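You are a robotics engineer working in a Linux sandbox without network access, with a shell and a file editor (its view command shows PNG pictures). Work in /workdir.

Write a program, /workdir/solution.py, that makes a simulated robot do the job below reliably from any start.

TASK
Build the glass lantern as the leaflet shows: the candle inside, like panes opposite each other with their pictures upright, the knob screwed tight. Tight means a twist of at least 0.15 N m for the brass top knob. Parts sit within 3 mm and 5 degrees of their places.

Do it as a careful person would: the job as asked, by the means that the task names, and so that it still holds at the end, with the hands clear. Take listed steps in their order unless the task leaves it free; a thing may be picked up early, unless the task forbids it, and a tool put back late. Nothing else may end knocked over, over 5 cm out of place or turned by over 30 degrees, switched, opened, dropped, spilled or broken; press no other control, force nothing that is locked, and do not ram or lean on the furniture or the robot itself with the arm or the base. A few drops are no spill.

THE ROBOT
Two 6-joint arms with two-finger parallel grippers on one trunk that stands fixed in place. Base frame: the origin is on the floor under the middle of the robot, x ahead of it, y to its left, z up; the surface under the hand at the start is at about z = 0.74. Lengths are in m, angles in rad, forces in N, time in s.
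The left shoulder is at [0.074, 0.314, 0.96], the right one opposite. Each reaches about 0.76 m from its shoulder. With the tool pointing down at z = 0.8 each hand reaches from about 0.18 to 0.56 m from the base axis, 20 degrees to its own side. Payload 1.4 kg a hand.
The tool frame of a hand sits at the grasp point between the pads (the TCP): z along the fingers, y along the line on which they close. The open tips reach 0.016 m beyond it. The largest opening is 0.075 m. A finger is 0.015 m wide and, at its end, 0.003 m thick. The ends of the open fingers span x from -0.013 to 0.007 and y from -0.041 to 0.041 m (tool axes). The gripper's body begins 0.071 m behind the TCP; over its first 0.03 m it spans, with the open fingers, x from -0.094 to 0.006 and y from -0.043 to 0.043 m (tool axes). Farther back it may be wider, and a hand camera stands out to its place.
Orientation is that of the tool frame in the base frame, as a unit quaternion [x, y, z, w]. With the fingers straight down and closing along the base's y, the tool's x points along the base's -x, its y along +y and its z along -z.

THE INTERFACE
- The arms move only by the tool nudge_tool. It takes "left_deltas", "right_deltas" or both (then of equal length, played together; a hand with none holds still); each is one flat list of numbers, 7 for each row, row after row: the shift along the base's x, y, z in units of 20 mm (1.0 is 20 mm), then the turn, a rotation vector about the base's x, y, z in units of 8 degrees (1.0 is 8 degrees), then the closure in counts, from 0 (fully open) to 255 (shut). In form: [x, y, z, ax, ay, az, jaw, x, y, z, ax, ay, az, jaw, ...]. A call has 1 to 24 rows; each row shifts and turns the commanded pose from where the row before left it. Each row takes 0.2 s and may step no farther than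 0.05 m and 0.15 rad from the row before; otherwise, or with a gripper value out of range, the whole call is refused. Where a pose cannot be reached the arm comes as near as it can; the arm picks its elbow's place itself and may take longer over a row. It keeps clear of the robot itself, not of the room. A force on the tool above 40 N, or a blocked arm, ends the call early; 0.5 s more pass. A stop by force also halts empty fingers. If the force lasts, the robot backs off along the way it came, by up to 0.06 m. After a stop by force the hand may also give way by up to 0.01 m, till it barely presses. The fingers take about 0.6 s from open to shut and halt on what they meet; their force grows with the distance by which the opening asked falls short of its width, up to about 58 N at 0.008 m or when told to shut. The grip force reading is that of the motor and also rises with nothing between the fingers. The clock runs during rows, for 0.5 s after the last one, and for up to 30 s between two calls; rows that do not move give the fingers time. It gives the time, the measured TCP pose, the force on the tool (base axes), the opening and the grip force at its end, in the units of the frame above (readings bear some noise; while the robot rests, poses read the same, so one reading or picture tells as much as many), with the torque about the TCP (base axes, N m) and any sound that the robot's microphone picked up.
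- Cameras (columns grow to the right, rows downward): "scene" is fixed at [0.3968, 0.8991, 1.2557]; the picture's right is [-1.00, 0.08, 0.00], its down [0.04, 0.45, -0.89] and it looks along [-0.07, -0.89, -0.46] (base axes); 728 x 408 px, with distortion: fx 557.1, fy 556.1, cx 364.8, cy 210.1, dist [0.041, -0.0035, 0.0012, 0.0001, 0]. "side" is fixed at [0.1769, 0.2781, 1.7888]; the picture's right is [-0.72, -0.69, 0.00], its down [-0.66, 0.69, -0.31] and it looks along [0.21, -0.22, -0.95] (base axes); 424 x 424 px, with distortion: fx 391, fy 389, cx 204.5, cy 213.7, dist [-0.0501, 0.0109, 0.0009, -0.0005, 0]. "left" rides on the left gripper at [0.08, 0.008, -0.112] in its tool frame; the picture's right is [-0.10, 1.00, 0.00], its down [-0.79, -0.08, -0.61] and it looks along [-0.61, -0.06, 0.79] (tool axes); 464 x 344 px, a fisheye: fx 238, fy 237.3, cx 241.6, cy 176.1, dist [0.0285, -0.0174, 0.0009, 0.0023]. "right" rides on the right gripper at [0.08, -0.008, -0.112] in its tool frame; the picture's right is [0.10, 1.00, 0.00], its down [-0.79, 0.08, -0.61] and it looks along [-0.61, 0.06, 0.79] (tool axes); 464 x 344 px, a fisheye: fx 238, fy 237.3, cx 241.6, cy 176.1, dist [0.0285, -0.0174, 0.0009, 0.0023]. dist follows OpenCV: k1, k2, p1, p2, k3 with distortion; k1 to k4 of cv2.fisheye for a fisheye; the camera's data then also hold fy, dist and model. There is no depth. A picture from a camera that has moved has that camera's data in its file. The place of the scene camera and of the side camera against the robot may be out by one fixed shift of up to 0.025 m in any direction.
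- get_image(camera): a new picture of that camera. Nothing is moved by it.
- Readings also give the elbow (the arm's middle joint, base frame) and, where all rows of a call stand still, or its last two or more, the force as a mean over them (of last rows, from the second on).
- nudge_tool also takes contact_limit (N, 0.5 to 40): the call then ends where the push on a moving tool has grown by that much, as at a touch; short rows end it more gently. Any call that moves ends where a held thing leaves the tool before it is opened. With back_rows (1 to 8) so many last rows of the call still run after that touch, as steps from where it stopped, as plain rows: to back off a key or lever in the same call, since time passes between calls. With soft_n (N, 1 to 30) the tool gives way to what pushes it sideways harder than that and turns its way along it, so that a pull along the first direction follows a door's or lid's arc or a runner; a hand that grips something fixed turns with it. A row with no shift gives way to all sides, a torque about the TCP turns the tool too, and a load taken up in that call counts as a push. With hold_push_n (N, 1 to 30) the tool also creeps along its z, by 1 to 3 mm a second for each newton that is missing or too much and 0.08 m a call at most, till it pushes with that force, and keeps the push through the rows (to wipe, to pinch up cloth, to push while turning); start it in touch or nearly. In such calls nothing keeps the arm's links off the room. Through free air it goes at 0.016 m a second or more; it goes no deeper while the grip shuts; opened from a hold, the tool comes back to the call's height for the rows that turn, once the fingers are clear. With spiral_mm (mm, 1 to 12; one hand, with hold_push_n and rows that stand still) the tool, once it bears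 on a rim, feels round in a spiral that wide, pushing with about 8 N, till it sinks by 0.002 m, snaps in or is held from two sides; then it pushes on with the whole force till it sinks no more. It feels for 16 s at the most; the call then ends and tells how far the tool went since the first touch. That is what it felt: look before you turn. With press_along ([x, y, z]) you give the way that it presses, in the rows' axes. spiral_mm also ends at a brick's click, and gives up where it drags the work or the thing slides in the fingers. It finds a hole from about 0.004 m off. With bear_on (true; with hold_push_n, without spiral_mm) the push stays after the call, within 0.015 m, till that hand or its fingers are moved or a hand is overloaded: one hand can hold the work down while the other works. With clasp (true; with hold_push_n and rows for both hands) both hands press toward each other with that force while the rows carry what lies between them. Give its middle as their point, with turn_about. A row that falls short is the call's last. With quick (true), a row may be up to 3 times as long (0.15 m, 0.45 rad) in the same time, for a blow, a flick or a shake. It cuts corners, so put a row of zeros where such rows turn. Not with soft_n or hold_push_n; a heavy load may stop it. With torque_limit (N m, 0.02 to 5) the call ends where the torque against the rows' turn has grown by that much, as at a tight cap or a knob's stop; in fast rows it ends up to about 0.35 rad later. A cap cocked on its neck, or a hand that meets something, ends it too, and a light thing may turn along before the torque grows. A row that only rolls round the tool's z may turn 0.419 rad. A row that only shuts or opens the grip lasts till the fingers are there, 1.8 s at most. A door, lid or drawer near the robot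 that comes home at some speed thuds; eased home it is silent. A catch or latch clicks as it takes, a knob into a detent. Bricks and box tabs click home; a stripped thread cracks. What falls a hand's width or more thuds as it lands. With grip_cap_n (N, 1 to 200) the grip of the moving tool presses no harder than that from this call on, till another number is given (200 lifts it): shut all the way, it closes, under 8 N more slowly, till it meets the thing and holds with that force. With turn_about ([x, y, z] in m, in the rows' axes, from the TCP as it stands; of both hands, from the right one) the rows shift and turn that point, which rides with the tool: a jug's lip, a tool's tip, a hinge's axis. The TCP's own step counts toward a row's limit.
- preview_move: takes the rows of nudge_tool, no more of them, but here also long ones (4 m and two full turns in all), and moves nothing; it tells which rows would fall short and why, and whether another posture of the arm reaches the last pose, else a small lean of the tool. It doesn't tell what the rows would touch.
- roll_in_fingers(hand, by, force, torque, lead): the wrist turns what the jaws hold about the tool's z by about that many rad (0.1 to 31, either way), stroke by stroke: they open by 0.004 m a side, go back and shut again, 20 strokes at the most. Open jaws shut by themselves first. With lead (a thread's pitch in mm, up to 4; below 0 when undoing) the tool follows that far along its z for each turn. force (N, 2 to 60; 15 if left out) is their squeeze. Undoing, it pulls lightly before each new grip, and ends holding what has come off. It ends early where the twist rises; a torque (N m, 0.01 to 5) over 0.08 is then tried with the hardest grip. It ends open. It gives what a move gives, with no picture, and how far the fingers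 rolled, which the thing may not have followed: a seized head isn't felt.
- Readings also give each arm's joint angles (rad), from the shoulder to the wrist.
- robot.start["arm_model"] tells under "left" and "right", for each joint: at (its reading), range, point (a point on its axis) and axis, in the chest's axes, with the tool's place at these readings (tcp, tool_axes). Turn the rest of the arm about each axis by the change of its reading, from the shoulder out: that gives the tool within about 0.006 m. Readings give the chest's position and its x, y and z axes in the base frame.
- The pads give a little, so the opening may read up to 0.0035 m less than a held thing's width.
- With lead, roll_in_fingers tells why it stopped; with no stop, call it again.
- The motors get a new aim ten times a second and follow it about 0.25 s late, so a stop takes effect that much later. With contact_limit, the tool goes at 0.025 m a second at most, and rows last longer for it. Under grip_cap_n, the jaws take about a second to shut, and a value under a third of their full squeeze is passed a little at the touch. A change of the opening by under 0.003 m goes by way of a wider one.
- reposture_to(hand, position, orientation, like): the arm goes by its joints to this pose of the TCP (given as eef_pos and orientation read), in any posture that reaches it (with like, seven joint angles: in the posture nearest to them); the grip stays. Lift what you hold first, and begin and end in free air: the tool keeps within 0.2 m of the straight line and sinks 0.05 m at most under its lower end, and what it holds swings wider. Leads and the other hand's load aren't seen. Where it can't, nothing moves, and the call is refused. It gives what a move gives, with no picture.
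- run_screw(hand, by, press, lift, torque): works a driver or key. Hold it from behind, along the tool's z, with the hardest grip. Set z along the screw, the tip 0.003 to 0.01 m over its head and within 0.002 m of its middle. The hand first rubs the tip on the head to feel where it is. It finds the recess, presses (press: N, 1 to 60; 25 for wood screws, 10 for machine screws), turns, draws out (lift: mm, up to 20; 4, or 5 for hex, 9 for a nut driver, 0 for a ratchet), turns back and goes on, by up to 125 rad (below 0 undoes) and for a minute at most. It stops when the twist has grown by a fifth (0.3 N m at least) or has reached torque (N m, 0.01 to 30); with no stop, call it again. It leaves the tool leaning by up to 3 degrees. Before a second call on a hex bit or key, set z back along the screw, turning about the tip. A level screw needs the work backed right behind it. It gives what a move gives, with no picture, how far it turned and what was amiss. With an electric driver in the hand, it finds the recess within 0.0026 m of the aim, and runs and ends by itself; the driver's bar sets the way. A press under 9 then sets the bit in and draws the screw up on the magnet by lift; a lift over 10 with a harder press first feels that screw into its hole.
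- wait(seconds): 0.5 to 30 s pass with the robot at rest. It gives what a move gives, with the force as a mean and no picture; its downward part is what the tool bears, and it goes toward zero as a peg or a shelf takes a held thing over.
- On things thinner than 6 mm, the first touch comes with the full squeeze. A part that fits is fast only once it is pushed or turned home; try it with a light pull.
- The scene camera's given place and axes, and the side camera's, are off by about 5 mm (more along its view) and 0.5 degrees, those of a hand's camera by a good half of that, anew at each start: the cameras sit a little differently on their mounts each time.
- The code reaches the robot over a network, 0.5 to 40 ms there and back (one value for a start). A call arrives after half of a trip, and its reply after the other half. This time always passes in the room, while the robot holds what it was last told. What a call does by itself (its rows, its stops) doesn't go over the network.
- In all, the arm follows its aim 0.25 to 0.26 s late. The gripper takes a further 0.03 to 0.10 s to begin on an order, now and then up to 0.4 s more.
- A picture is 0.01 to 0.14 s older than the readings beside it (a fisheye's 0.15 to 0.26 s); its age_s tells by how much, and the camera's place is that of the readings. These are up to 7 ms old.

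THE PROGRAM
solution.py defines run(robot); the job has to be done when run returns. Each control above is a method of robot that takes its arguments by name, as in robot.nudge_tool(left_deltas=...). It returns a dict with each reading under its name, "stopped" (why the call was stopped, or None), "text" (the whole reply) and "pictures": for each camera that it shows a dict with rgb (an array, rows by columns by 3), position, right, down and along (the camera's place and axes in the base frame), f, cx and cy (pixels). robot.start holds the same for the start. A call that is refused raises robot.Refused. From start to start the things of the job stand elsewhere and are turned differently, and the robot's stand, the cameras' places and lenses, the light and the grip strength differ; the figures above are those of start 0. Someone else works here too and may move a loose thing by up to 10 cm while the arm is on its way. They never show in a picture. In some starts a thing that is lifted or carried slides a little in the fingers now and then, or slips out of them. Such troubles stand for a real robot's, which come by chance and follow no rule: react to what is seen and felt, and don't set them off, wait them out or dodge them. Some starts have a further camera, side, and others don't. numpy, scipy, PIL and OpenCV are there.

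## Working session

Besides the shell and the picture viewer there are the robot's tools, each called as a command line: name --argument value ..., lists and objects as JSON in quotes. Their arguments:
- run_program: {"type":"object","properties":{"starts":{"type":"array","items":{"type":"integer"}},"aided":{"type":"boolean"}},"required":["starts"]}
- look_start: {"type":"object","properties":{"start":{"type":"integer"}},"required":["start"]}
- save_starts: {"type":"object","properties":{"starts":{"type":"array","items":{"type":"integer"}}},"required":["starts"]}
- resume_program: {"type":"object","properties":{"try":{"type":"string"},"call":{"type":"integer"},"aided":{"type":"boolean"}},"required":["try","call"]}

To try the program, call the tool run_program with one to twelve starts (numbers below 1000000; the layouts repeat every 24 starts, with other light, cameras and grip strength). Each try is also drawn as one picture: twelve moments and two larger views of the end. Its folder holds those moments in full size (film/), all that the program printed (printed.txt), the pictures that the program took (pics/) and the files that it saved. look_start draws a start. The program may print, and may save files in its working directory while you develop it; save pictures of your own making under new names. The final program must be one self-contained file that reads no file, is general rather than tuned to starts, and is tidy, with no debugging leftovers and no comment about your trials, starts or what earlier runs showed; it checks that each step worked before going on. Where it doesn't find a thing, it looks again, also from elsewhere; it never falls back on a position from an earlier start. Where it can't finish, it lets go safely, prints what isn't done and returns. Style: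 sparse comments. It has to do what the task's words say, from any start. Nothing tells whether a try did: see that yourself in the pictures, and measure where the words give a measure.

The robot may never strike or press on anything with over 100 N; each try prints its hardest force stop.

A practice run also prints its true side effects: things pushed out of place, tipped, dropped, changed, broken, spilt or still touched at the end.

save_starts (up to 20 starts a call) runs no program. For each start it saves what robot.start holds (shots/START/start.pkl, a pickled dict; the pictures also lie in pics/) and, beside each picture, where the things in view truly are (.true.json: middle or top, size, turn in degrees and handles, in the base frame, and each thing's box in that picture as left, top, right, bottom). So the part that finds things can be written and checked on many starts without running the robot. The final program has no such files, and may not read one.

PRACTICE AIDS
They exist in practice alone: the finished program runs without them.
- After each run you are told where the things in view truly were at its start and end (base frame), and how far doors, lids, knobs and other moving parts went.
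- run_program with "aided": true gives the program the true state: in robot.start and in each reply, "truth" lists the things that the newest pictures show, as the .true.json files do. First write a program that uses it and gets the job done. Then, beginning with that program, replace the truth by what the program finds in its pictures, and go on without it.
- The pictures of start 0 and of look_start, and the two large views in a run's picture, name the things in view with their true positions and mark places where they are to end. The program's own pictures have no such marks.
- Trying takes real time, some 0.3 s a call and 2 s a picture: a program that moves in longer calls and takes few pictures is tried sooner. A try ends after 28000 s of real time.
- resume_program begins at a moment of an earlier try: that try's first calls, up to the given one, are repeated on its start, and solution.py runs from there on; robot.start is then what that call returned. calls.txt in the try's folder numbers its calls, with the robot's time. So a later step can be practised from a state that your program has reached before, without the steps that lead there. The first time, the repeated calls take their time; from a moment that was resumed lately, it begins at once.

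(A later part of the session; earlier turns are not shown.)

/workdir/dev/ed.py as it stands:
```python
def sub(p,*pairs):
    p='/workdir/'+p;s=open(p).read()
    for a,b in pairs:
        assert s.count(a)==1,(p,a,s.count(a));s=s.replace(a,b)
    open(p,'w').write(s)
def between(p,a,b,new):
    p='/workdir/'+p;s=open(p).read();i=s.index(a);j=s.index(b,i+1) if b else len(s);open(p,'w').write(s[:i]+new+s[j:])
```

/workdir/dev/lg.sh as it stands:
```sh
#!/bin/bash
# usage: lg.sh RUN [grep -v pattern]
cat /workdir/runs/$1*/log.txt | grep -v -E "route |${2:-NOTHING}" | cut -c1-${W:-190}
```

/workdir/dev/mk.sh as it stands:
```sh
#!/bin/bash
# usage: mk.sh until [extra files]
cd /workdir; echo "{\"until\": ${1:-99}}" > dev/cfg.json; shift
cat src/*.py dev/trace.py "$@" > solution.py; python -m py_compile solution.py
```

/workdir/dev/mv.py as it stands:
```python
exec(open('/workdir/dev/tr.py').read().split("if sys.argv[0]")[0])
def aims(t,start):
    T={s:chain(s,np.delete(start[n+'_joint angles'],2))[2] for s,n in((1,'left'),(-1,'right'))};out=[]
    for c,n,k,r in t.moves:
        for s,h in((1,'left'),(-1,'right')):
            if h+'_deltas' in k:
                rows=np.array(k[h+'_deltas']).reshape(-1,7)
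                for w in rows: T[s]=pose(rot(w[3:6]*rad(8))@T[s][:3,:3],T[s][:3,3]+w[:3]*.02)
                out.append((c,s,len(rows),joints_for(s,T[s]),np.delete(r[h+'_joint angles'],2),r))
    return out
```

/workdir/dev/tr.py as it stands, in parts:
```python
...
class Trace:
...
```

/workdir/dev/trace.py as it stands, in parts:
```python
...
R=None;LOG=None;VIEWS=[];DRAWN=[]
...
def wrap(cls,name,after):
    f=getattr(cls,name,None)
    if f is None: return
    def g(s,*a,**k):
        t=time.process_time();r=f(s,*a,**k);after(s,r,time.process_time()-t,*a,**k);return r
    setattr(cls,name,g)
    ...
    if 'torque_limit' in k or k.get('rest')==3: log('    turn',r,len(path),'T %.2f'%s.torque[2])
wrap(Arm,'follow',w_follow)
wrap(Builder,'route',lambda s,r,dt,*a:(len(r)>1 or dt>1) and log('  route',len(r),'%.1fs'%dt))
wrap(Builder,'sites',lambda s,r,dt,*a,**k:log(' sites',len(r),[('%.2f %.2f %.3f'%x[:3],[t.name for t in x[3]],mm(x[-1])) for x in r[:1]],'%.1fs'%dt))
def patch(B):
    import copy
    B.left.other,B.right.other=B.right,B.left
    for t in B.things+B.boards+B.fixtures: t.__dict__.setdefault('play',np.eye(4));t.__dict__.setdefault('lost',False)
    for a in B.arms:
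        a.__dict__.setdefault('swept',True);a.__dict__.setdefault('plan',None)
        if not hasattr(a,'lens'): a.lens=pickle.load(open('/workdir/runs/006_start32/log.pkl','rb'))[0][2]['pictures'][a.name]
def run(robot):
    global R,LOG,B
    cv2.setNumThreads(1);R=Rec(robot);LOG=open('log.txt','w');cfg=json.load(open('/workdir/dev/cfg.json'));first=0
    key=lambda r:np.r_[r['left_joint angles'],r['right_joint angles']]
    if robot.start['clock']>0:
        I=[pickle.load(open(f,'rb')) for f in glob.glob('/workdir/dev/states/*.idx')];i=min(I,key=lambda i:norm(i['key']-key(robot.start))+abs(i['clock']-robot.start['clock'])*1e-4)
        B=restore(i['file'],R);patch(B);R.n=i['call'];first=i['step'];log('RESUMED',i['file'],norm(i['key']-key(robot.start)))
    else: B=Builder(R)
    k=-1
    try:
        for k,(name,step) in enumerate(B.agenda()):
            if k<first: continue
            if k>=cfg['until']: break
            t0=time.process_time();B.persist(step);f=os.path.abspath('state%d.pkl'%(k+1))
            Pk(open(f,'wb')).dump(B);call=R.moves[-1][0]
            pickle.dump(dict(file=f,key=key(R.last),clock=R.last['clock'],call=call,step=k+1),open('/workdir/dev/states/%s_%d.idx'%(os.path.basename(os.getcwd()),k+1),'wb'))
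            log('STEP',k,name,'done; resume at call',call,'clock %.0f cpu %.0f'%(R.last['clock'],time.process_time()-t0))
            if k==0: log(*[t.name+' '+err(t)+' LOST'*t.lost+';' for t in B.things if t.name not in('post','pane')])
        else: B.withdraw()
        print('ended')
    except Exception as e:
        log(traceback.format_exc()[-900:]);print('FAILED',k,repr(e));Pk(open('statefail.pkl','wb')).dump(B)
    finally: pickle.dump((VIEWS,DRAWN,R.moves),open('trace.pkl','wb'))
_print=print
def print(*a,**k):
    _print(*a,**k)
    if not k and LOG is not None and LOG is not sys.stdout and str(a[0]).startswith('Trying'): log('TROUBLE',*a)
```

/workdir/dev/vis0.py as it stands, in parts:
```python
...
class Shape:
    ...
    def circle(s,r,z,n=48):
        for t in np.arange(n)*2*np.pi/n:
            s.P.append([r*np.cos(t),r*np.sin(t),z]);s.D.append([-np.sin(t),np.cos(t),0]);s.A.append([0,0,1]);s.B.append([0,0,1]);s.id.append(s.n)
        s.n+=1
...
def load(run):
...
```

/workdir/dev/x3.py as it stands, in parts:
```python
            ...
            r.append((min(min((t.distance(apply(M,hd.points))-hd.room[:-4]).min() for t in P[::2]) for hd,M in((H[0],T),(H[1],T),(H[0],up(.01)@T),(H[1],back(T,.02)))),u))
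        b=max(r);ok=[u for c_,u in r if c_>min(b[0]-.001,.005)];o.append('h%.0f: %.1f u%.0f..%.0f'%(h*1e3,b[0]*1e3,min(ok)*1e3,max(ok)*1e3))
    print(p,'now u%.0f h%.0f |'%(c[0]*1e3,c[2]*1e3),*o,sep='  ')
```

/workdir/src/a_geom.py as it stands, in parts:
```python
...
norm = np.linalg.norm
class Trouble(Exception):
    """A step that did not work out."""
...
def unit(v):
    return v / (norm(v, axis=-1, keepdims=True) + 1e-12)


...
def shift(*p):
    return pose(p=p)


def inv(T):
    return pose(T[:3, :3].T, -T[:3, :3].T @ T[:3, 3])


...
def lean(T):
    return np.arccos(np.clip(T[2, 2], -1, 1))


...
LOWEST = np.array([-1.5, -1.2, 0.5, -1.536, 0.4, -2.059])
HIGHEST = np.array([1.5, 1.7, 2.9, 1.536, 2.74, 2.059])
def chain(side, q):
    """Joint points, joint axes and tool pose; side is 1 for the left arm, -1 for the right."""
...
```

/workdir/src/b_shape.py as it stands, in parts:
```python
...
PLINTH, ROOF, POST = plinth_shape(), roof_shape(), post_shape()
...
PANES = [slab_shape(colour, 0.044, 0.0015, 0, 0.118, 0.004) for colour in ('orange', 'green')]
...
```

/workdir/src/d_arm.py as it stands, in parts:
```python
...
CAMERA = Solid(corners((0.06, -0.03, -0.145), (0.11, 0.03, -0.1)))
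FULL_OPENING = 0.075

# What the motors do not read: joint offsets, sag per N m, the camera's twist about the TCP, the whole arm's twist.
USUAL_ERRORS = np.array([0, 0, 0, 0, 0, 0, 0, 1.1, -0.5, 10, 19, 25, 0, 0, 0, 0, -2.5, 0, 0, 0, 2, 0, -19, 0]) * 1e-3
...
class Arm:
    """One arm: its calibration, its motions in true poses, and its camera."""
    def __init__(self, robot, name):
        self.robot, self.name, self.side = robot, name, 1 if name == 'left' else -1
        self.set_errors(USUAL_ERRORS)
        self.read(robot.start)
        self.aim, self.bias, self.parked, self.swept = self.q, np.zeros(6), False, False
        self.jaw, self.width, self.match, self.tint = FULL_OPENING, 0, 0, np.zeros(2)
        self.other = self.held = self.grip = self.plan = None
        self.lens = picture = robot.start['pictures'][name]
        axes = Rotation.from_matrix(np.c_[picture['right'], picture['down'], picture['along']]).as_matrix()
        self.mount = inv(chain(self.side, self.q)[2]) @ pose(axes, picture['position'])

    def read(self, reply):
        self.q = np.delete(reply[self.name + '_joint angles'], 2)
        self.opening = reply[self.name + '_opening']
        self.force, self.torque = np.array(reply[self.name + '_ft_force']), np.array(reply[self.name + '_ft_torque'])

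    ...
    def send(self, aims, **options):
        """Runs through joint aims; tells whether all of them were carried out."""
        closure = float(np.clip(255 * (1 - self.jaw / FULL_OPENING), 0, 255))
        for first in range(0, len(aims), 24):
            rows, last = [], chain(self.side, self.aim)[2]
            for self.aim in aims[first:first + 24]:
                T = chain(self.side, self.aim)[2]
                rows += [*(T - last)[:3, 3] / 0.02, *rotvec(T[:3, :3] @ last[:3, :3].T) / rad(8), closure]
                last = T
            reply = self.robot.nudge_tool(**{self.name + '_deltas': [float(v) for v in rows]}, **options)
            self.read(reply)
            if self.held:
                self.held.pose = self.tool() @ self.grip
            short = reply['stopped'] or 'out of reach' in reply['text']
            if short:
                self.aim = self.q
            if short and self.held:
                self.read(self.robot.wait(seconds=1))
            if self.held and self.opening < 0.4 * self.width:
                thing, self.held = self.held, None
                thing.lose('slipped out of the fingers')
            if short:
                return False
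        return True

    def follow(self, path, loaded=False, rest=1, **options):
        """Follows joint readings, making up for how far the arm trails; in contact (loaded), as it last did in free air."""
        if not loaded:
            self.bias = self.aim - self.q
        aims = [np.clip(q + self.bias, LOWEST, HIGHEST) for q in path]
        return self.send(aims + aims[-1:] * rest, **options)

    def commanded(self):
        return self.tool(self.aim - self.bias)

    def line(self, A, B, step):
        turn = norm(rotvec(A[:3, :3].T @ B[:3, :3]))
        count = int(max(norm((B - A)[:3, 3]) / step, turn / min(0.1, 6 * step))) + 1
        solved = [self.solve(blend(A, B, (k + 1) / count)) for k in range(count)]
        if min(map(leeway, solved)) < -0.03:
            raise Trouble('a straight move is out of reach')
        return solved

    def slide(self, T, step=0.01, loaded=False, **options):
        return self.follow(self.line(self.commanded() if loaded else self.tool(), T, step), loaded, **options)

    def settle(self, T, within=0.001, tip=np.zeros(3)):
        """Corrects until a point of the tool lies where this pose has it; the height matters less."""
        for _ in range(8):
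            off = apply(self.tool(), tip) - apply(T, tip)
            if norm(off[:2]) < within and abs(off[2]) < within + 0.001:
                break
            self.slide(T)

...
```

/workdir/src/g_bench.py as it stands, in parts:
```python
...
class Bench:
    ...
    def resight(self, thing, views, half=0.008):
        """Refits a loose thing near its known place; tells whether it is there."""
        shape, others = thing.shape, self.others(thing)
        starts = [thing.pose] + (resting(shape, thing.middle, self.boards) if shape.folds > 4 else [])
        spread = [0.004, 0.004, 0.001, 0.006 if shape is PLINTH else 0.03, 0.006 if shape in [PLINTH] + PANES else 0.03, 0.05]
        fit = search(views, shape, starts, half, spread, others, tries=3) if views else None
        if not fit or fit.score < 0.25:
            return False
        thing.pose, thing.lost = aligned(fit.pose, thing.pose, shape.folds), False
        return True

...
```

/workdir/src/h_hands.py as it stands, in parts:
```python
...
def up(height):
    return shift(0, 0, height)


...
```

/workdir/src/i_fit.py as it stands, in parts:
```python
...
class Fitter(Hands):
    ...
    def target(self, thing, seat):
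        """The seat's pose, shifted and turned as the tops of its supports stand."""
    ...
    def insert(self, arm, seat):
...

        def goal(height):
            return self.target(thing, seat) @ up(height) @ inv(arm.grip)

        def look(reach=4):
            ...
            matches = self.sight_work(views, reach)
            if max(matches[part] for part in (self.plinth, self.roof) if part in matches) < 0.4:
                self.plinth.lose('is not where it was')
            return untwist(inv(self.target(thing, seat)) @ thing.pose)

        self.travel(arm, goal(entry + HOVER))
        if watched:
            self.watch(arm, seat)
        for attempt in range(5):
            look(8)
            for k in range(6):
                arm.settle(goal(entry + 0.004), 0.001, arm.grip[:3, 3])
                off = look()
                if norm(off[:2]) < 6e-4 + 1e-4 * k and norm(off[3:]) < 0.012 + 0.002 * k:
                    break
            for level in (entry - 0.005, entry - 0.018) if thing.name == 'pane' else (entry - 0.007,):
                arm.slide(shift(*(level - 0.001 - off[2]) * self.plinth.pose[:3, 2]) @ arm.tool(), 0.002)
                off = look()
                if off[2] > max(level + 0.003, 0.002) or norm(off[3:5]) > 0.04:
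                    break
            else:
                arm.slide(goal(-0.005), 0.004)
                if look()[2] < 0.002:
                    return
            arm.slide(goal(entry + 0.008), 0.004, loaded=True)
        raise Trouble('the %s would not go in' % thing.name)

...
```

```bash
cd /workdir; cat > /tmp/f.py <<'EOF'
import sys;sys.argv=['x']
exec(open('/workdir/dev/mv.py').read())
t=Trace('021');start=pickle.load(open('/workdir/shots/38/start.pkl','rb'))
A=[a for a in aims(t,start) if a[1]==-1 and 115<a[0]<200]
np.set_printoptions(precision=1,suppress=True,linewidth=200)
P=lambda q:chain(-1,q)[2][:3,3]*1e3
for p,a in zip(A,A[1:]):
    print(a[0],a[2],'dt %.2f'%(a[5]['clock']-p[5]['clock']),'daim',P(a[3])-P(p[3]),'dq',P(a[4])-P(p[4]),'lag',P(a[3])-P(a[4]),'F',a[5]['right_ft_force'])
EOF
python /tmp/f.py | head -42
```

```text
118 3 dt 1.30 daim [ -4.3   0.7 -13.9] dq [ -5.5   0.2 -16. ] lag [1.1 2.2 0. ] F [1.6, 1.1, -0.1]
119 2 dt 1.00 daim [1.3 0.5 2.1] dq [2.3 1.8 3.4] lag [ 0.1  1.  -1.2] F [-1.3, -1.3, -0.2]
120 2 dt 0.90 daim [-1.  -1.2 -1.3] dq [-0.7 -0.1 -2.2] lag [-0.2 -0.  -0.3] F [-2.9, -2.6, 0.7]
121 2 dt 0.90 daim [-0.3 -1.1  1. ] dq [-1.  -1.4 -1.4] lag [0.5 0.3 2.1] F [1.2, 0.2, -1.2]
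122 2 dt 0.90 daim [0.7 0.3 2.4] dq [ 0.  -1.6 -1.3] lag [1.2 2.2 5.8] F [-3.2, -3.5, -0.8]
123 2 dt 1.00 daim [0.7 1.9 3.8] dq [0.4 3.  4.7] lag [1.5 1.1 4.9] F [2.3, 1.2, -1.0]
124 2 dt 0.90 daim [ 0.3 -1.1 -1. ] dq [ 0.9 -0.4  2.1] lag [0.9 0.5 1.9] F [-0.2, 0.1, -0.4]
125 2 dt 1.00 daim [-0.6 -0.7 -3. ] dq [-2.1 -1.2 -3.9] lag [2.3 1.  2.7] F [-0.2, -0.7, -0.5]
127 2 dt 1.00 daim [ 3.5  0.1 -2.2] dq [5.1 1.2 0.1] lag [ 0.8 -0.1  0.4] F [0.1, 0.5, -1.8]
128 2 dt 0.90 daim [-1.6 -1.2 -2.4] dq [-2.6 -3.3 -6.8] lag [1.9 2.  4.8] F [0.7, -0.3, -1.5]
129 2 dt 1.00 daim [1.  2.  4.5] dq [2.5 2.6 7.6] lag [0.3 1.4 1.8] F [0.1, -0.5, -1.3]
130 2 dt 0.90 daim [-1.5 -0.5 -3.1] dq [-2.9 -1.4 -6.9] lag [1.8 2.4 5.5] F [-2.5, -3.8, -0.9]
131 2 dt 1.00 daim [1.4 0.8 3.8] dq [2.6 1.  5.9] lag [0.6 2.2 3.4] F [-1.0, 0.2, -1.4]
132 2 dt 0.90 daim [-1.1 -0.1 -2.1] dq [-0.1  0.7  1.3] lag [-0.4  1.4  0. ] F [0.1, 0.7, -1.1]
133 2 dt 0.90 daim [-1.  -0.8 -3.4] dq [-1.1 -1.5 -3.2] lag [-0.3  2.1 -0.1] F [-0.5, -1.9, -1.0]
137 2 dt 1.40 daim [-0.6  0.9  0.5] dq [-0.4 -0.  -3.3] lag [-0.4  3.   3.6] F [-0.2, -0.8, -0.2]
138 2 dt 0.90 daim [-0.2  0.8  3.7] dq [-1.5  0.2  1.6] lag [0.9 3.6 5.7] F [0.2, -1.0, -0.8]
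139 2 dt 0.90 daim [1.3 0.6 2.1] dq [1.6 0.7 2.8] lag [0.6 3.5 5. ] F [1.5, 1.6, -1.2]
141 2 dt 1.10 daim [-2.9  0.3  2. ] dq [-3.7 -0.   1.4] lag [1.5 3.8 5.7] F [1.2, 1.6, -0.6]
142 2 dt 0.90 daim [0.9 0.3 0.7] dq [0.2 0.5 1.7] lag [2.1 3.6 4.6] F [1.1, 2.0, -0.5]
144 8 dt 2.30 daim [ -0.    0.3 -13.4] dq [ 2.   3.2 -6.8] lag [ 0.1  0.6 -2.1] F [-0.8, 0.1, -0.3]
146 5 dt 1.60 daim [ 4.  -1.4 13.2] dq [ 3.3 -1.4 11.6] lag [ 0.8  0.6 -0.5] F [-2.1, -1.4, 0.0]
148 2 dt 1.10 daim [-2.4 -2.8 -5.2] dq [-1.9 -3.3 -4.6] lag [ 0.2  1.2 -1.1] F [-0.8, -0.6, -0.6]
150 2 dt 1.10 daim [ 1.1 -0.2 -3.9] dq [ 0.4 -1.7 -7. ] lag [1.  2.7 1.9] F [-0.4, -1.3, -0.6]
151 2 dt 0.90 daim [0.7 1.5 3.1] dq [0.6 1.6 0.7] lag [1.  2.6 4.4] F [1.2, 1.3, -0.5]
152 2 dt 0.90 daim [ 0.1 -0.2  2.4] dq [0.  0.  1.6] lag [1.1 2.4 5.2] F [1.0, 0.0, -0.8]
154 2 dt 1.10 daim [-1.5  1.3  1.3] dq [-1.2  1.1  4.3] lag [0.8 2.6 2.1] F [1.1, 0.4, -1.0]
155 2 dt 0.90 daim [-0.2  0.2 -3.1] dq [-0.5  0.9 -1.5] lag [1.1 1.9 0.6] F [1.5, 1.5, -0.7]
157 2 dt 1.10 daim [ 0.7 -1.5 -2. ] dq [-0.2 -0.3 -0.7] lag [ 2.   0.6 -0.7] F [0.8, 0.5, 0.1]
158 2 dt 0.90 daim [ 0.9 -1.3 -1.3] dq [ 0.4 -2.2 -1.9] lag [ 2.4  1.6 -0.1] F [0.5, 0.3, -0.1]
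159 2 dt 1.00 daim [0.4 1.  0.6] dq [1.1 2.1 1. ] lag [ 1.7  0.5 -0.4] F [-1.4, -2.8, -0.1]
160 2 dt 0.90 daim [-0.7 -1.1 -0.4] dq [-0.2 -0.3 -1. ] lag [ 1.3 -0.3  0.2] F [0.0, 0.2, 0.5]
163 2 dt 1.20 daim [ 0.6 -1.   0.1] dq [-2.1 -2.7 -3.1] lag [3.9 1.4 3.5] F [1.0, 1.0, -0.4]
164 2 dt 0.90 daim [2.6 1.6 3.3] dq [2.8 1.4 3.5] lag [3.7 1.6 3.2] F [2.3, 2.2, -0.1]
166 7 dt 2.10 daim [ -0.1   0.3 -11.5] dq [ 2.5  2.6 -4.4] lag [ 1.1 -0.8 -3.9] F [-2.1, -2.5, 0.1]
168 6 dt 1.90 daim [-0.4 -0.5 16.5] dq [-0.4 -2.7 10.4] lag [1.1 1.4 2.2] F [-0.7, 0.0, -0.6]
170 2 dt 1.00 daim [-4.3  0.  -2.3] dq [-4.2  1.9  1.5] lag [ 1.  -0.4 -1.5] F [0.2, -1.8, 0.5]
171 2 dt 1.00 daim [-0.2 -1.8 -3.7] dq [-1.3 -1.8 -5.3] lag [ 2.1 -0.4  0. ] F [-2.1, -2.0, -0.8]
172 2 dt 0.90 daim [1.1 0.  1.6] dq [ 2.2 -0.7  0.8] lag [1.1 0.3 0.8] F [-1.4, -1.0, -0.7]
173 2 dt 0.90 daim [-1.   0.7  0.8] dq [-0.9 -0.1 -2.2] lag [1.  1.2 3.8] F [0.4, 0.8, -0.4]
174 2 dt 1.00 daim [-0.1  0.8  3. ] dq [-0.8  0.   2.2] lag [1.7 2.  4.6] F [-0.4, -0.3, -0.7]
175 2 dt 0.90 daim [0.7 0.8 0.8] dq [1.7 1.5 2.4] lag [0.7 1.3 3. ] F [0.2, 1.3, -0.1]
```

```bash
cd /workdir; cat > /tmp/f.py <<'EOF'
import sys;sys.argv=['x']
exec(open('/workdir/dev/mv.py').read())
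np.set_printoptions(precision=2,suppress=True,linewidth=200)
t=Trace('021');start=pickle.load(open('/workdir/shots/38/start.pkl','rb'))
# jaw-only calls: does the arm keep moving?
A=[a for a in aims(t,start)]
for s in (1,-1):
    B=[a for a in A if a[1]==s]
    for p,a in zip(B,B[1:]):
        if norm(a[3]-p[3])<1e-6: print(a[0],s,(a[4]-p[4])*1e3)
B=[a for a in A if a[1]==-1 and a[0]>115]
rows=[(a[3]-p[3],p[3]-p[4],p[3]-o[3],p[4]-o[4],a[4]-p[4],a[2]) for o,p,a in zip(B,B[1:],B[2:]) if a[2]<=3]
D,L,D0,Q0,Q=[np.array([r[i] for r in rows])*1e3 for i in range(5)]
print(len(D),'rms now',(Q-D).std(0),'lag sd',L.std(0),L.mean(0))
for name,F in (('D',[D]),('D,L',[D,L]),('D,L,D0',[D,L,D0]),('D,L,D0,Q0',[D,L,D0,Q0]),('D,L,sD',[D,L,np.tanh(D/3)])):
    Xm=np.c_[np.hstack(F),np.ones(len(D))];W=np.linalg.lstsq(Xm,Q,rcond=None)[0];print(name,(Q-Xm@W).std(0))
    if name=='D,L': print(W.T)
EOF
python /tmp/f.py | head -42
```

```text
78 1 [ 0. -2.  3.  6.  5.  0.]
79 1 [ 0. -2.  0. -2.  0.  0.]
89 1 [ 0.  0.  0. -2. -7.  0.]
36 -1 [0. 0. 0. 0. 0. 0.]
54 -1 [0. 0. 0. 0. 0. 0.]
111 -1 [ 0.  3. -3.  0. -2. -3.]
112 -1 [0. 0. 0. 0. 0. 0.]
254 rms now [2.05 6.87 9.96 7.06 3.34 3.3 ] lag sd [ 2.83  8.78 12.75  6.96  3.47  4.1 ] [  1.75   7.29 -19.17   4.72  -2.95   2.59]
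D [1.66 4.94 9.36 6.67 2.56 2.81]
D,L [1.42 3.89 8.32 5.72 2.01 2.26]
[[ 0.94  0.01 -0.02 -0.04 -0.04  0.03  0.32 -0.02  0.02  0.01  0.09 -0.06  0.2 ]
 [-0.2   0.65 -0.19 -0.18  0.02  0.12  0.12  0.7   0.52  0.51  0.07 -0.06  2.65]
 [ 0.04  0.24  1.42  0.48  0.01 -0.06  0.05 -0.16 -0.22 -0.94 -0.17 -0.08  1.19]
 [-0.14 -0.13 -0.16  0.82  0.05  0.01  0.21  0.21  0.39  0.99  0.08  0.15  0.86]
 [ 0.26  0.09  0.04  0.01  0.87 -0.01 -0.18 -0.06 -0.18 -0.24  0.51  0.12 -0.44]
 [-0.03 -0.01 -0.01 -0.02  0.02  0.79 -0.27 -0.04  0.1   0.12  0.1   0.62  0.68]]
D,L,D0 [1.4  3.84 8.2  5.64 1.93 2.22]
D,L,D0,Q0 [1.36 3.82 8.11 5.58 1.89 2.19]
D,L,sD [1.36 3.6  8.18 5.62 1.83 2.09]
```

```bash
cd /workdir; cat > /tmp/f.py <<'EOF'
import sys;sys.argv=['x']
exec(open('/workdir/dev/mv.py').read())
np.set_printoptions(precision=2,suppress=True,linewidth=200)
t=Trace('021');start=pickle.load(open('/workdir/shots/38/start.pkl','rb'))
A=[a for a in aims(t,start)]
B=[a for a in A if a[1]==-1 and a[0]>115]
Q=np.array([a[4] for a in B]);L=np.array([a[3]-a[4] for a in B]);T=np.array([a[5]['clock'] for a in B]);Am=np.array([a[3] for a in B])
tau=[]
for a in B:
    pts,ax,tool=chain(-1,a[4]);J=np.c_[np.cross(ax,tool[:3,3]-pts),ax];tau.append(J@np.r_[a[5]['right_mean force'] if 'right_mean force' in a[5] else a[5]['right_ft_force'],a[5]['right_ft_torque']])
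tau=np.array(tau)
im=np.full((900,1200,3),255,np.uint8)
def plot(k,x,y,lab):
    r,c=divmod(k,4);x=(x-x.min())/np.ptp(x);lo,hi=y.min(),y.max();y=(y-lo)/np.ptp(y)
    for u,v in zip(x,y): cv2.circle(im,(int(c*300+10+u*280),int(r*300+290-v*270)),2,(200,0,0),-1)
    cv2.putText(im,lab+' %.0f..%.0f'%(lo*1e3,hi*1e3),(c*300+5,r*300+15),0,.45,(0,0,255))
for i,j in enumerate((1,2,3)):
    plot(4*i,Q[:,j],L[:,j],'lag%d vs q'%j);plot(4*i+1,T,L[:,j],'vs time');plot(4*i+2,tau[:,j],L[:,j],'vs tau');plot(4*i+3,Am[:,j],L[:,j],'vs aim')
cv2.imwrite('/workdir/v/out.png',im)
EOF
python /tmp/f.py
```

```text
(no output)
```

View /workdir/v/out.png

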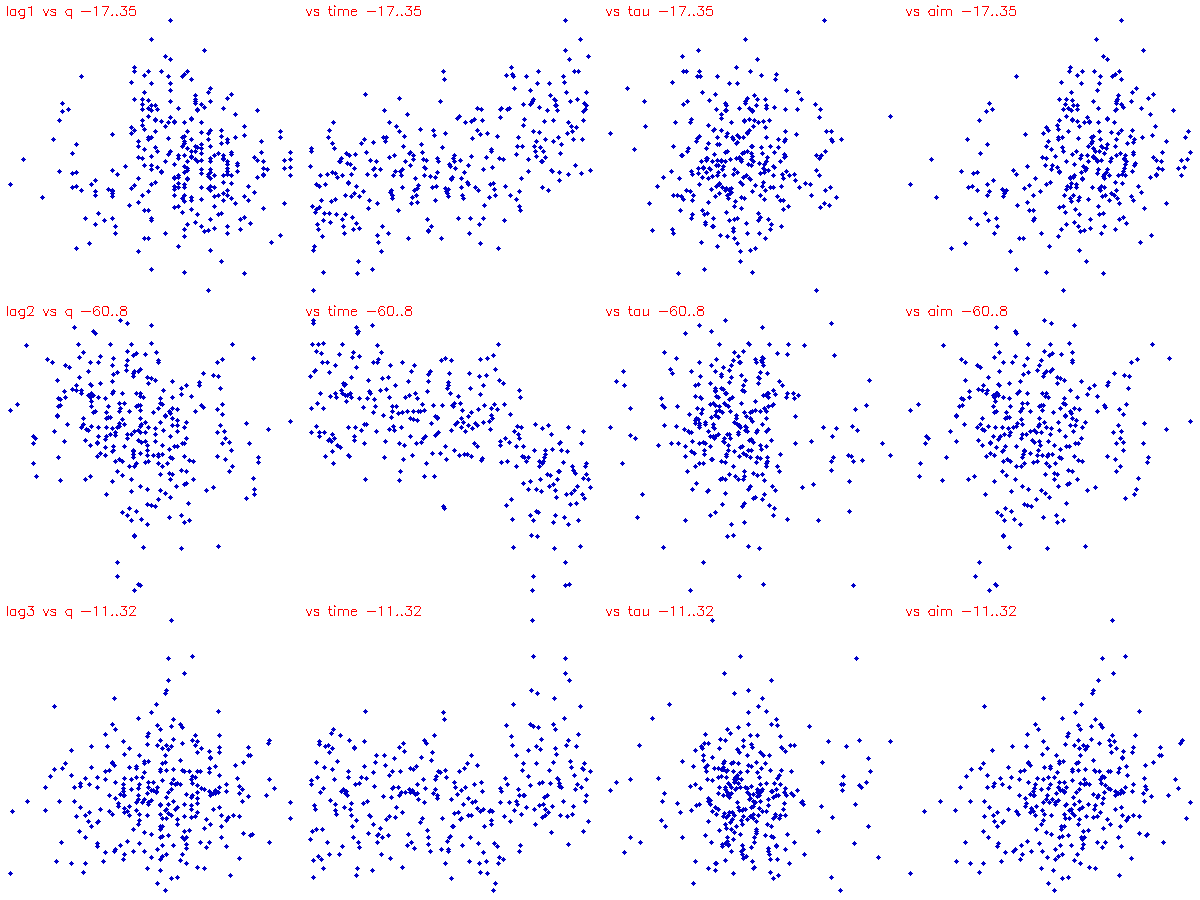

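```bash
cd /workdir; cat > /tmp/f.py <<'EOF'
import sys;sys.argv=['x']
exec(open('/workdir/dev/mv.py').read())
np.set_printoptions(precision=2,suppress=True,linewidth=200)
t=Trace('021');start=pickle.load(open('/workdir/shots/38/start.pkl','rb'))
A=[a for a in aims(t,start)]
B=[a for a in A if a[1]==-1 and a[0]>115]
def jac(q):
    pts,ax,tool=chain(-1,q);return np.c_[np.cross(ax,tool[:3,3]-pts),ax]
tq=lambda a:jac(a[4])@np.r_[a[5]['right_ft_force'],a[5]['right_ft_torque']]
rows=[(a[3]-p[3],p[3]-p[4],tq(p),tq(a),a[4]-p[4],p[4]-o[4]) for o,p,a in zip(B,B[1:],B[2:]) if a[2]<=6]
D,L,T0,T1,Q,Q0=[np.array([r[i] for r in rows])*1e3 for i in range(6)]
J=jac(B[50][4])[:,:3]
E=Q-D
print(len(D),'rms now',E.std(0),(E@J).std(0),'tau sd',T0.std(0))
for j in range(6):
    out=[]
    for name,F in (('T0',[T0]),('T0,T1',[T0,T1]),('T0,sD',[T0,np.tanh(D/4)]),('L,sD',[L,np.tanh(D/4)]),('sQ0,sD',[np.tanh(Q0/4),np.tanh(D/4)])):
        Xm=np.c_[np.array([f[:,j] for f in F]).T,np.ones(len(D))];W=np.linalg.lstsq(Xm,E[:,j],rcond=None)[0];out+=[name,np.round(W[:-1],3),'%.1f |'%(E[:,j]-Xm@W).std()]
    print(j,*out)
for name,F in (('L',[L]),('L,D',[L,D]),('L,D,T0',[L,D,T0]),('L,D,T0,sD',[L,D,T0,np.tanh(D/4)]),('+Q0',[L,D,T0,np.tanh(D/4),Q0])):
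    Xm=np.c_[np.hstack(F),np.ones(len(D))];W=np.linalg.lstsq(Xm,E,rcond=None)[0];print(name,(E-Xm@W).std(0),((E-Xm@W)@J).std(0))
EOF
python /tmp/f.py
```

```text
281 rms now [ 2.24  8.24 10.16  7.16  3.52  3.57] [0.9  1.24 3.08] tau sd [258.18 416.82 635.78 548.82  87.92  96.69]
0 T0 [-0.] 2.2 | T0,T1 [-0.  0.] 2.2 | T0,sD [-0.   -1.69] 1.9 | L,sD [ 0.37 -1.95] 1.7 | sQ0,sD [ 1.05 -1.67] 1.8 |
1 T0 [-0.] 8.2 | T0,T1 [-0. -0.] 8.2 | T0,sD [-0.   -5.39] 7.0 | L,sD [ 0.5  -5.91] 5.3 | sQ0,sD [ 4.71 -5.11] 5.9 |
2 T0 [-0.] 10.1 | T0,T1 [-0.  0.] 10.1 | T0,sD [-0.   -1.23] 10.1 | L,sD [ 0.34 -1.95] 9.2 | sQ0,sD [-0.56 -1.34] 10.1 |
3 T0 [-0.] 7.2 | T0,T1 [-0.  0.] 7.1 | T0,sD [-0.   -0.39] 7.2 | L,sD [ 0.59 -1.58] 6.0 | sQ0,sD [ 0.07 -0.37] 7.2 |
4 T0 [0.] 3.5 | T0,T1 [ 0. -0.] 3.5 | T0,sD [ 0.   -2.54] 3.0 | L,sD [ 0.59 -2.87] 2.2 | sQ0,sD [ 1.57 -2.46] 2.8 |
5 T0 [0.] 3.6 | T0,T1 [0. 0.] 3.6 | T0,sD [ 0.   -2.28] 3.2 | L,sD [ 0.44 -2.67] 2.7 | sQ0,sD [ 1.64 -2.15] 3.0 |
L [1.9  6.55 8.97 6.02 2.86 2.86] [0.77 1.02 2.21]
L,D [1.52 4.18 8.35 5.65 2.12 2.37] [0.73 0.91 1.51]
L,D,T0 [1.5  4.17 8.26 5.56 2.07 2.35] [0.72 0.88 1.47]
L,D,T0,sD [1.42 3.74 8.18 5.47 1.83 2.15] [0.7  0.82 1.27]
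+Q0 [1.39 3.6  7.94 5.29 1.8  2.12] [0.69 0.8  1.25]
```

```bash
cd /workdir; cat > /tmp/e.py <<'EOF'
import sys;sys.path.insert(0,'/workdir/dev')
from ed import *
between('src/d_arm.py',"    def follow(","    def line(",'''    def follow(self, path, loaded=False, rest=1, **options):
        """Follows joint readings, making up for sag and friction; in contact (loaded), for the sag last seen in free air."""
        if not loaded:
            change = self.aim - self.q - FRICTION * self.drag - self.sag
            self.sag, self.goal = self.sag + change * (0.65 if norm(change) < 0.035 else 1), self.q
        aims = []
        for q in path:
            self.drag, self.goal = np.clip(self.drag + (q - self.goal) / 0.003, -1, 1), q
            aims.append(np.clip(q + self.sag + FRICTION * self.drag, LOWEST, HIGHEST))
        return self.send(aims + aims[-1:] * rest, **options)

''')
sub('src/d_arm.py',
("self.aim, self.bias, self.parked, self.swept = self.q, np.zeros(6), False, False","self.aim = self.goal = self.q\n        self.sag, self.drag, self.parked, self.swept = np.zeros(6), np.zeros(6), False, False"),
("self.commanded() if loaded else self.tool()","self.tool(self.goal if loaded else self.q)"),
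("                self.aim = self.q\n","                self.aim = self.goal = self.q\n"),
("FULL_OPENING = 0.075\n","FULL_OPENING = 0.075\nFRICTION = np.array([1.6, 5.5, 1.5, 1, 2.6, 2.3]) * 1e-3  # how far each joint stays behind its aim\n"),
)
sub('src/g_bench.py',("        spread = [0.004, 0.004, 0.001, 0.006 if shape is PLINTH else 0.03, 0.006 if shape in [PLINTH] + PANES else 0.03, 0.05]\n",
"        sway = 0.006 if shape is PLINTH else 0.03\n        spread = [0.004, 0.004, 1.5e-4 if lean(thing.pose) < 0.1 else 0.001, sway, 0.006 if shape in PANES else sway, 0.05]\n"))
between('src/i_fit.py',"        for attempt in range(5):","        raise Trouble('the %s would not go in'",'''        levels = [entry - depth for depth in (0.007, 0.018) if entry > depth] + [-0.005]
        for aside in (0, 0, 0.0012, -0.0012, 0.002, -0.002):  # along the line of sight the pictures tell least
            look(8)
            miss = aside * unit((inv(self.target(thing, seat)) @ arm.tool())[:3, 0] * [1, 1, 0])
            for k in range(4):
                arm.settle(goal(entry + 0.005, miss), 8e-4, arm.grip[:3, 3])
                off = look()
                if norm(off[:2] - miss[:2]) < 0.001 + 1e-4 * k and norm(off[3:]) < 0.012 + 0.003 * k:
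                    break
            for level in levels:
                arm.slide(goal(level, miss), 0.002 if level > entry - 0.02 else 0.004, loaded=level != levels[0])
                off = look()
                if off[2] > max(level + 0.0065, 0.005) or norm(off[3:5]) > 0.06:
                    break
            else:
                return
            arm.slide(goal(entry + 0.008), 0.004, loaded=True)
''')
sub('src/i_fit.py',("        def goal(height):\n            return self.target(thing, seat) @ up(height) @ inv(arm.grip)","        def goal(height, miss=0):\n            return self.target(thing, seat) @ shift(*height * Z + miss) @ inv(arm.grip)"))
sub('dev/trace.py',("        a.__dict__.setdefault('swept',True)","        a.__dict__.setdefault('sag',a.__dict__.get('bias'));a.__dict__.setdefault('drag',np.zeros(6));a.__dict__.setdefault('goal',a.q);a.__dict__.setdefault('swept',True)"),
("wrap(Arm,'follow',w_follow)","wrap(Arm,'follow',w_follow)\n_follow=Arm.follow\ndef follow(s,path,loaded=False,**k):\n    q0,d0=s.q,s.drag;r=_follow(s,path,loaded,**k);FOLLOW.append((R.n,s.side,loaded,len(path),q0,d0,s.goal,s.aim,s.drag,s.q,s.force,bool(s.held)));return r\nFOLLOW=[];Arm.follow=follow"),
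("    finally: pickle.dump((VIEWS,DRAWN,R.moves),open('trace.pkl','wb'))","    finally: pickle.dump((VIEWS,DRAWN,R.moves),open('trace.pkl','wb'));pickle.dump(FOLLOW,open('follow.pkl','wb'))"))
EOF
python /tmp/e.py && grep -n "bias\|commanded" src/*.py; dev/mk.sh 99 && echo built
```

```text
built
```

resume_program --try "021_start38" --call 102 --aided true

```text
start 38: the program ran to its end; ended at 966 s after 781 calls; force stops 2, the hardest at 42 N; side effects: lantern pane2 is still touched; picture: runs/025_start38/film.png
truly, at the start (base frame, m): lantern plinth middle [0.409, 0.011, 0.753], turned 71.0 degrees; grooved post middle [0.352, 0.29, 0.818], turned -90.0 degrees; grooved post middle [0.416, 0.29, 0.818], turned -90.0 degrees; grooved post middle [0.48, 0.29, 0.818], turned -90.0 degrees; grooved post middle [0.544, 0.29, 0.818], turned -90.0 degrees; sand dollar pane middle [0.419, 0.41, 0.805], turned -90.0 degrees; starfish pane middle [0.355, 0.41, 0.805], turned -90.0 degrees; starfish pane middle [0.483, 0.41, 0.805], turned -90.0 degrees; sand dollar pane middle [0.547, 0.41, 0.805], turned -90.0 degrees; brass candle cup middle [0.512, -0.373, 0.758], turned -178.0 degrees; stub candle middle [0.543, -0.053, 0.758], turned -34.0 degrees; lantern roof middle [0.567, -0.173, 0.781], turned 180.0 degrees; copper cowl middle [0.353, -0.16, 0.76], turned 85.0 degrees; brass top knob middle [0.429, -0.289, 0.766], turned -64.0 degrees; pane board middle [0.448, 0.37, 0.749], turned -90.0 degrees; roof board middle [0.448, -0.23, 0.746], turned -90.0 degrees
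truly, at the end (base frame, m): lantern plinth middle [0.326, 0.105, 0.753], turned 90.0 degrees; grooved post middle [0.3, 0.232, 0.769], turned 58.0 degrees; grooved post middle [0.264, -0.014, 0.763], turned -90.0 degrees; grooved post middle [0.376, 0.055, 0.826], turned -90.0 degrees; grooved post middle [0.376, 0.155, 0.826], turned -89.0 degrees; sand dollar pane middle [0.326, 0.055, 0.825], turned -179.0 degrees; starfish pane middle [0.376, 0.106, 0.825], turned 90.0 degrees; starfish pane middle [0.255, 0.157, 0.841], turned 101.0 degrees; sand dollar pane middle [0.549, 0.41, 0.805], turned -90.0 degrees; brass candle cup middle [0.325, 0.105, 0.766], turned -103.0 degrees; stub candle middle [0.325, 0.105, 0.776], turned -3.0 degrees; lantern roof middle [0.567, -0.173, 0.781], turned 180.0 degrees; copper cowl middle [0.353, -0.16, 0.76], turned 85.0 degrees; brass top knob middle [0.429, -0.289, 0.766], turned -64.0 degrees; pane board middle [0.448, 0.37, 0.749], turned -90.0 degrees; roof board middle [0.448, -0.23, 0.746], turned -90.0 degrees
Trying again: a straight move is out of reach.
Trying again: the pane would not go in.
Trying again: the pane would not go in.
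Trying again: the pane would not go in.
Trying again: the pane would not go in.
FAILED 10 Trouble('the pane would not go in')
```

```bash
cd /workdir; W=150 dev/lg.sh 025 | grep -E "STEP|TROUBLE|!!|misfit|pick|inserted"; W=170 dev/lg.sh 025 | sed -n '/STEP 9/,+36p'
```

```text
102  pick cup right cost 0.64 pitch -0 lean 0
124  inserted [-0.0 0.5 1.3][-0.1 0.1 -0.1] F [1.5 0.7 1.9]
127   misfit cup m0.79 n105 [-0.7 0.6 0.3][0.0 -0.4 -0.0] true [-1.0 1.1 0.0] t0
127 STEP 2 the cup done; resume at call 126 clock 236 cpu 1
127  pick candle right cost 0.85 pitch -20 lean 0
150  inserted [0.8 1.0 0.7][-0.2 -0.0 -0.3] F [-0.2 -0.5  1.9]
153   misfit candle m0.92 n54 [-0.4 0.8 0.8][0.5 -1.5 0.0] true [-0.9 -0.0 0.0] t0
153 STEP 3 the candle done; resume at call 152 clock 266 cpu 1
153  pick post left cost 0.53 pitch -0 lean 0
179  inserted [-0.7 0.2 0.2][0.1 -0.2 0.2] F [0.4 0.7 4.3]
182   misfit post m0.88 n116 [-0.4 0.3 0.4][0.2 -0.4 -0.2] true [-0.3 0.3 0.2] t0
182 STEP 4 the post done; resume at call 181 clock 303 cpu 1
182  pick post left cost 0.57 pitch -0 lean 0
204  inserted [0.1 -0.0 -0.3][0.1 -0.1 -0.1] F [ 0.2 -1.8  4.1]
207   misfit post m0.82 n116 [0.5 -0.1 1.0][-0.0 -0.4 0.0] true [-0.7 -0.3 0.0] t0
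207 STEP 5 the post done; resume at call 206 clock 335 cpu 1
207  pick post left cost 0.70 pitch -10 lean 0
240  inserted [-0.4 0.5 0.3][0.0 0.2 0.1] F [0.  0.5 2.6]
243   misfit post m0.90 n116 [0.5 0.3 0.1][-0.0 -0.0 -0.3] true [0.5 0.9 -0.4] t0
243 STEP 6 the post done; resume at call 242 clock 374 cpu 2
243  pick post left cost 0.77 pitch -10 lean 0
255 TROUBLE Trying again: a straight move is out of reach.
264  inserted [0.7 -0.4 -1.6][0.3 -0.1 0.1] F [-0.5 -0.1  3.3]
267   misfit post m0.86 n116 [-1.1 -0.4 0.5][0.2 0.3 0.1] true [-0.1 0.1 0.0] t0
267 STEP 7 the post done; resume at call 266 clock 407 cpu 1
267  pick pane left cost 1.05 pitch -20 lean 0
304  inserted [-1.1 0.6 0.6][0.4 -0.5 0.3] F [0.1 0.4 3.1]
307   misfit pane m0.63 n31 [0.0 0.2 0.8][0.6 0.3 -0.2] true [-0.4 0.9 0.3] t0
307 STEP 8 the pane done; resume at call 306 clock 469 cpu 3
307  pick pane left cost 0.94 pitch -10 lean 0
345  inserted [0.9 0.1 0.0][0.4 -0.3 -0.2] F [-1.5  0.7  3.2]
348   misfit pane m0.92 n40 [0.0 0.1 0.3][-0.7 0.3 -0.0] true [1.2 -0.3 -0.2] t0
348 STEP 9 the pane done; resume at call 347 clock 531 cpu 3
348  pick pane left cost 0.89 pitch -10 lean 0
432   !! nudge_tool stopped in row 6 (left hand): the force on the tool passed its limit at 41 N (the readings are from after the stop); the commanded
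433   !! wait None | stops so far: 1, the hardest at 41 N
460   !! nudge_tool stopped in row 24 (left hand): the force on the tool passed its limit at 42 N (the readings are from after the stop); the commande
461   !! wait None | stops so far: 2, the hardest at 42 N
512 TROUBLE Trying again: the pane would not go in.
620 TROUBLE Trying again: the pane would not go in.
717 TROUBLE Trying again: the pane would not go in.
792 TROUBLE Trying again: the pane would not go in.
348 STEP 9 the pane done; resume at call 347 clock 531 cpu 3
348  pick pane left cost 0.89 pitch -10 lean 0
351   resight pane True m0.89 f0.57 n114 err[-1.6 0.5 -0.1] t4/4 0.0s
358  insert pane
365   work 73 49 86 33 71 69 | 88 73 87 68 68 91 off[2.3 0.9 144.9][-0.3 -0.5 -0.4] rel[-1.1 -0.2 1.9] t1 g[-16.8 -0.5 98.1][0.2 -9.8 -0.1]
370   work 83 49 80 37 72 72 | 91 73 86 57 64 92 off[-1.6 0.7 135.0][0.1 0.1 0.2] rel[-1.3 -0.4 0.9] t0 g[-16.4 -0.5 97.9][0.1 -10.0 -0.0]
373   work 83 49 78 31 74 68 | 91 73 85 62 65 92 off[-0.6 0.5 135.3][0.1 -0.1 -0.2] rel[-1.6 -0.3 1.2] t0 g[-16.5 -0.5 97.9][0.1 -9.9 -0.1]
374     slide [-0.4 0.9 124.6][0.0 -0.1 0.1] aim z 124.0 F [-0.4  0.1  0.1]
376   work 82 52 83 36 75 73 | 90 74 84 60 63 92 off[-0.1 0.9 124.7][0.1 0.1 -0.1] rel[-0.2 0.2 1.6] t0 g[-17.4 -0.3 97.8][0.0 -10.2 0.1]
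377     slide [-0.4 -1.0 114.4][-0.3 -0.1 -0.2] aim z 113.0 F [ 0.6  0.  -0.4]
379   work 83 62 75 37 74 74 | 89 75 85 63 64 91 off[0.5 -0.5 114.2][-0.3 -0.2 -0.1] rel[-0.5 -0.4 1.1] t0 g[-17.4 -0.3 97.8][0.0 -10.2 -0.0]
381     slide [1.0 -0.6 1.3][-0.1 -0.1 -0.3] aim z -5.0 F [-1.1  0.7  4.1]
383   work 79 87 - 31 92 - | 75 60 84 58 72 39 off[0.5 0.5 8.3][-0.1 8.4 0.3] rel[8.7 0.6 7.6] t0 g[-30.5 -0.5 86.6][-0.1 -18.7 -0.0]
385     slide [-1.4 -1.1 139.7][-0.3 0.4 -0.5] aim z 139.0 F [-0.2 -1.  -0.6]
387   work 83 9 19 33 88 56 | 91 10 4 67 66 42 off[10.2 -1.2 142.4][-0.2 -5.2 0.2] rel[11.1 -0.3 11.0] t8 g[-31.1 0.3 87.7][-0.2 -13.2 -0.4]
390   work 77 10 32 37 79 56 | 91 10 7 68 61 41 off[0.4 -0.2 141.9][0.7 1.0 1.6] rel[13.9 -1.8 16.8] t3 g[-34.3 2.3 81.1][-1.0 -14.3 -1.3]
393   work 73 16 15 37 84 46 | 90 11 11 64 64 47 off[-1.0 0.7 138.9][-0.2 0.8 1.9] rel[11.9 -2.0 18.9] t4 g[-32.4 3.0 78.2][-1.2 -14.8 -2.4]
396   work 68 18 9 37 85 50 | 90 12 9 64 64 49 off[2.9 0.1 139.6][0.5 -1.0 2.0] rel[12.7 -2.3 21.7] t5 g[-33.5 3.4 76.3][-1.5 -13.9 -2.9]
400   work 67 8 7 37 86 51 | 90 13 12 67 65 47 off[2.0 1.3 138.1][-0.3 -0.4 1.4] rel[14.4 -2.9 25.1] t4 g[-34.6 3.5 73.5][-1.5 -13.6 -3.1]
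401     slide [-2.1 -3.5 125.3][0.0 0.3 -4.0] aim z 124.0 F [ 1.   0.3 -0.1]
403   work 74 7 6 36 88 44 | 90 12 15 68 61 46 off[-4.4 1.8 125.4][0.1 0.3 0.9] rel[11.7 -3.2 24.3] t4 g[-31.8 4.0 73.2][-1.9 -13.6 -3.3]
404     slide [-2.4 -3.5 114.1][0.3 0.2 -4.7] aim z 113.0 F [0.1 0.3 0. ]
406   work 72 7 4 34 89 41 | 90 12 18 67 61 47 off[-1.0 0.4 121.4][0.4 2.0 0.1] rel[15.2 -4.2 32.2] t3 g[-35.9 3.6 64.6][-2.1 -15.6 -3.2]
407     slide [-1.8 -4.7 139.9][0.3 0.2 -5.2] aim z 139.0 F [-0.7  0.  -0.8]
409   work 66 9 6 31 87 45 | 90 13 15 69 60 51 off[1.3 0.5 140.2][0.6 1.3 1.2] rel[16.2 -4.7 33.0] t5 g[-37.3 4.0 63.9][-2.4 -16.8 -3.2]
413   work 69 8 6 34 91 53 | 89 11 11 56 52 52 off[-0.8 -1.2 138.6][-0.0 -0.2 -1.2] rel[16.0 -4.0 35.7] t7 g[-38.4 3.2 61.2][-2.2 -16.8 -3.0]
418   work 66 7 8 29 87 48 | 88 12 14 61 56 49 off[-0.4 1.0 140.5][0.6 0.7 1.2] rel[18.3 -5.2 40.7] t6 g[-40.4 3.5 56.4][-2.3 -17.4 -3.3]
421   work 68 6 7 33 89 50 | 89 13 12 69 58 52 off[-0.9 -1.1 139.3][0.1 -0.5 -1.7] rel[15.8 -4.2 42.6] t7 g[-38.7 3.2 55.0][-2.2 -16.8 -3.2]
424   work 70 8 9 34 89 50 | 89 12 11 66 62 44 off[-0.7 -2.8 140.3][-0.3 0.1 -0.8] rel[17.8 -5.0 47.7] t7 g[-39.8 3.5 49.2][-2.2 -16.8 -3.1]
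425     slide [-2.2 -4.3 123.9][-0.2 -0.1 -5.0] aim z 124.0 F [-0.5 -0.1 -0.8]
427   work 78 7 10 34 89 53 | 88 14 9 67 64 38 off[-1.8 -1.1 128.2][-0.1 -1.4 -0.5] rel[15.6 -2.7 51.9] t7 g[-38.2 3.2 46.2][-2.1 -15.7 -2.9]
428     slide [-1.9 -2.5 114.2][0.2 -0.3 -4.4] aim z 113.0 F [ 0.5  0.  -0.3]
430   work 79 9 8 36 89 32 | 85 13 16 68 60 42 off[-5.0 -0.5 112.9][-0.1 -2.5 -2.7] rel[12.8 -2.7 51.3] t6 g[-34.9 3.3 48.2][-2.1 -13.5 -2.9]
432   !! nudge_tool stopped in row 6 (left hand): the force on the tool passed its limit at 41 N (the readings are from after the stop); the commanded pose is now the mea
433   !! wait None | stops so far: 1, the hardest at 41 N
433     slide [-2.5 -8.1 50.0][-0.8 -0.3 1.0] aim z -5.0 F [-0.9  1.   3.8]
435   work 75 9 - 35 92 - | 70 21 12 68 76 30 off[0.2 -5.8 47.8][-0.9 0.3 1.8] rel[19.1 -0.2 47.3] t4 g[-36.5 3.3 49.9][-2.1 -14.1 -2.9]
```

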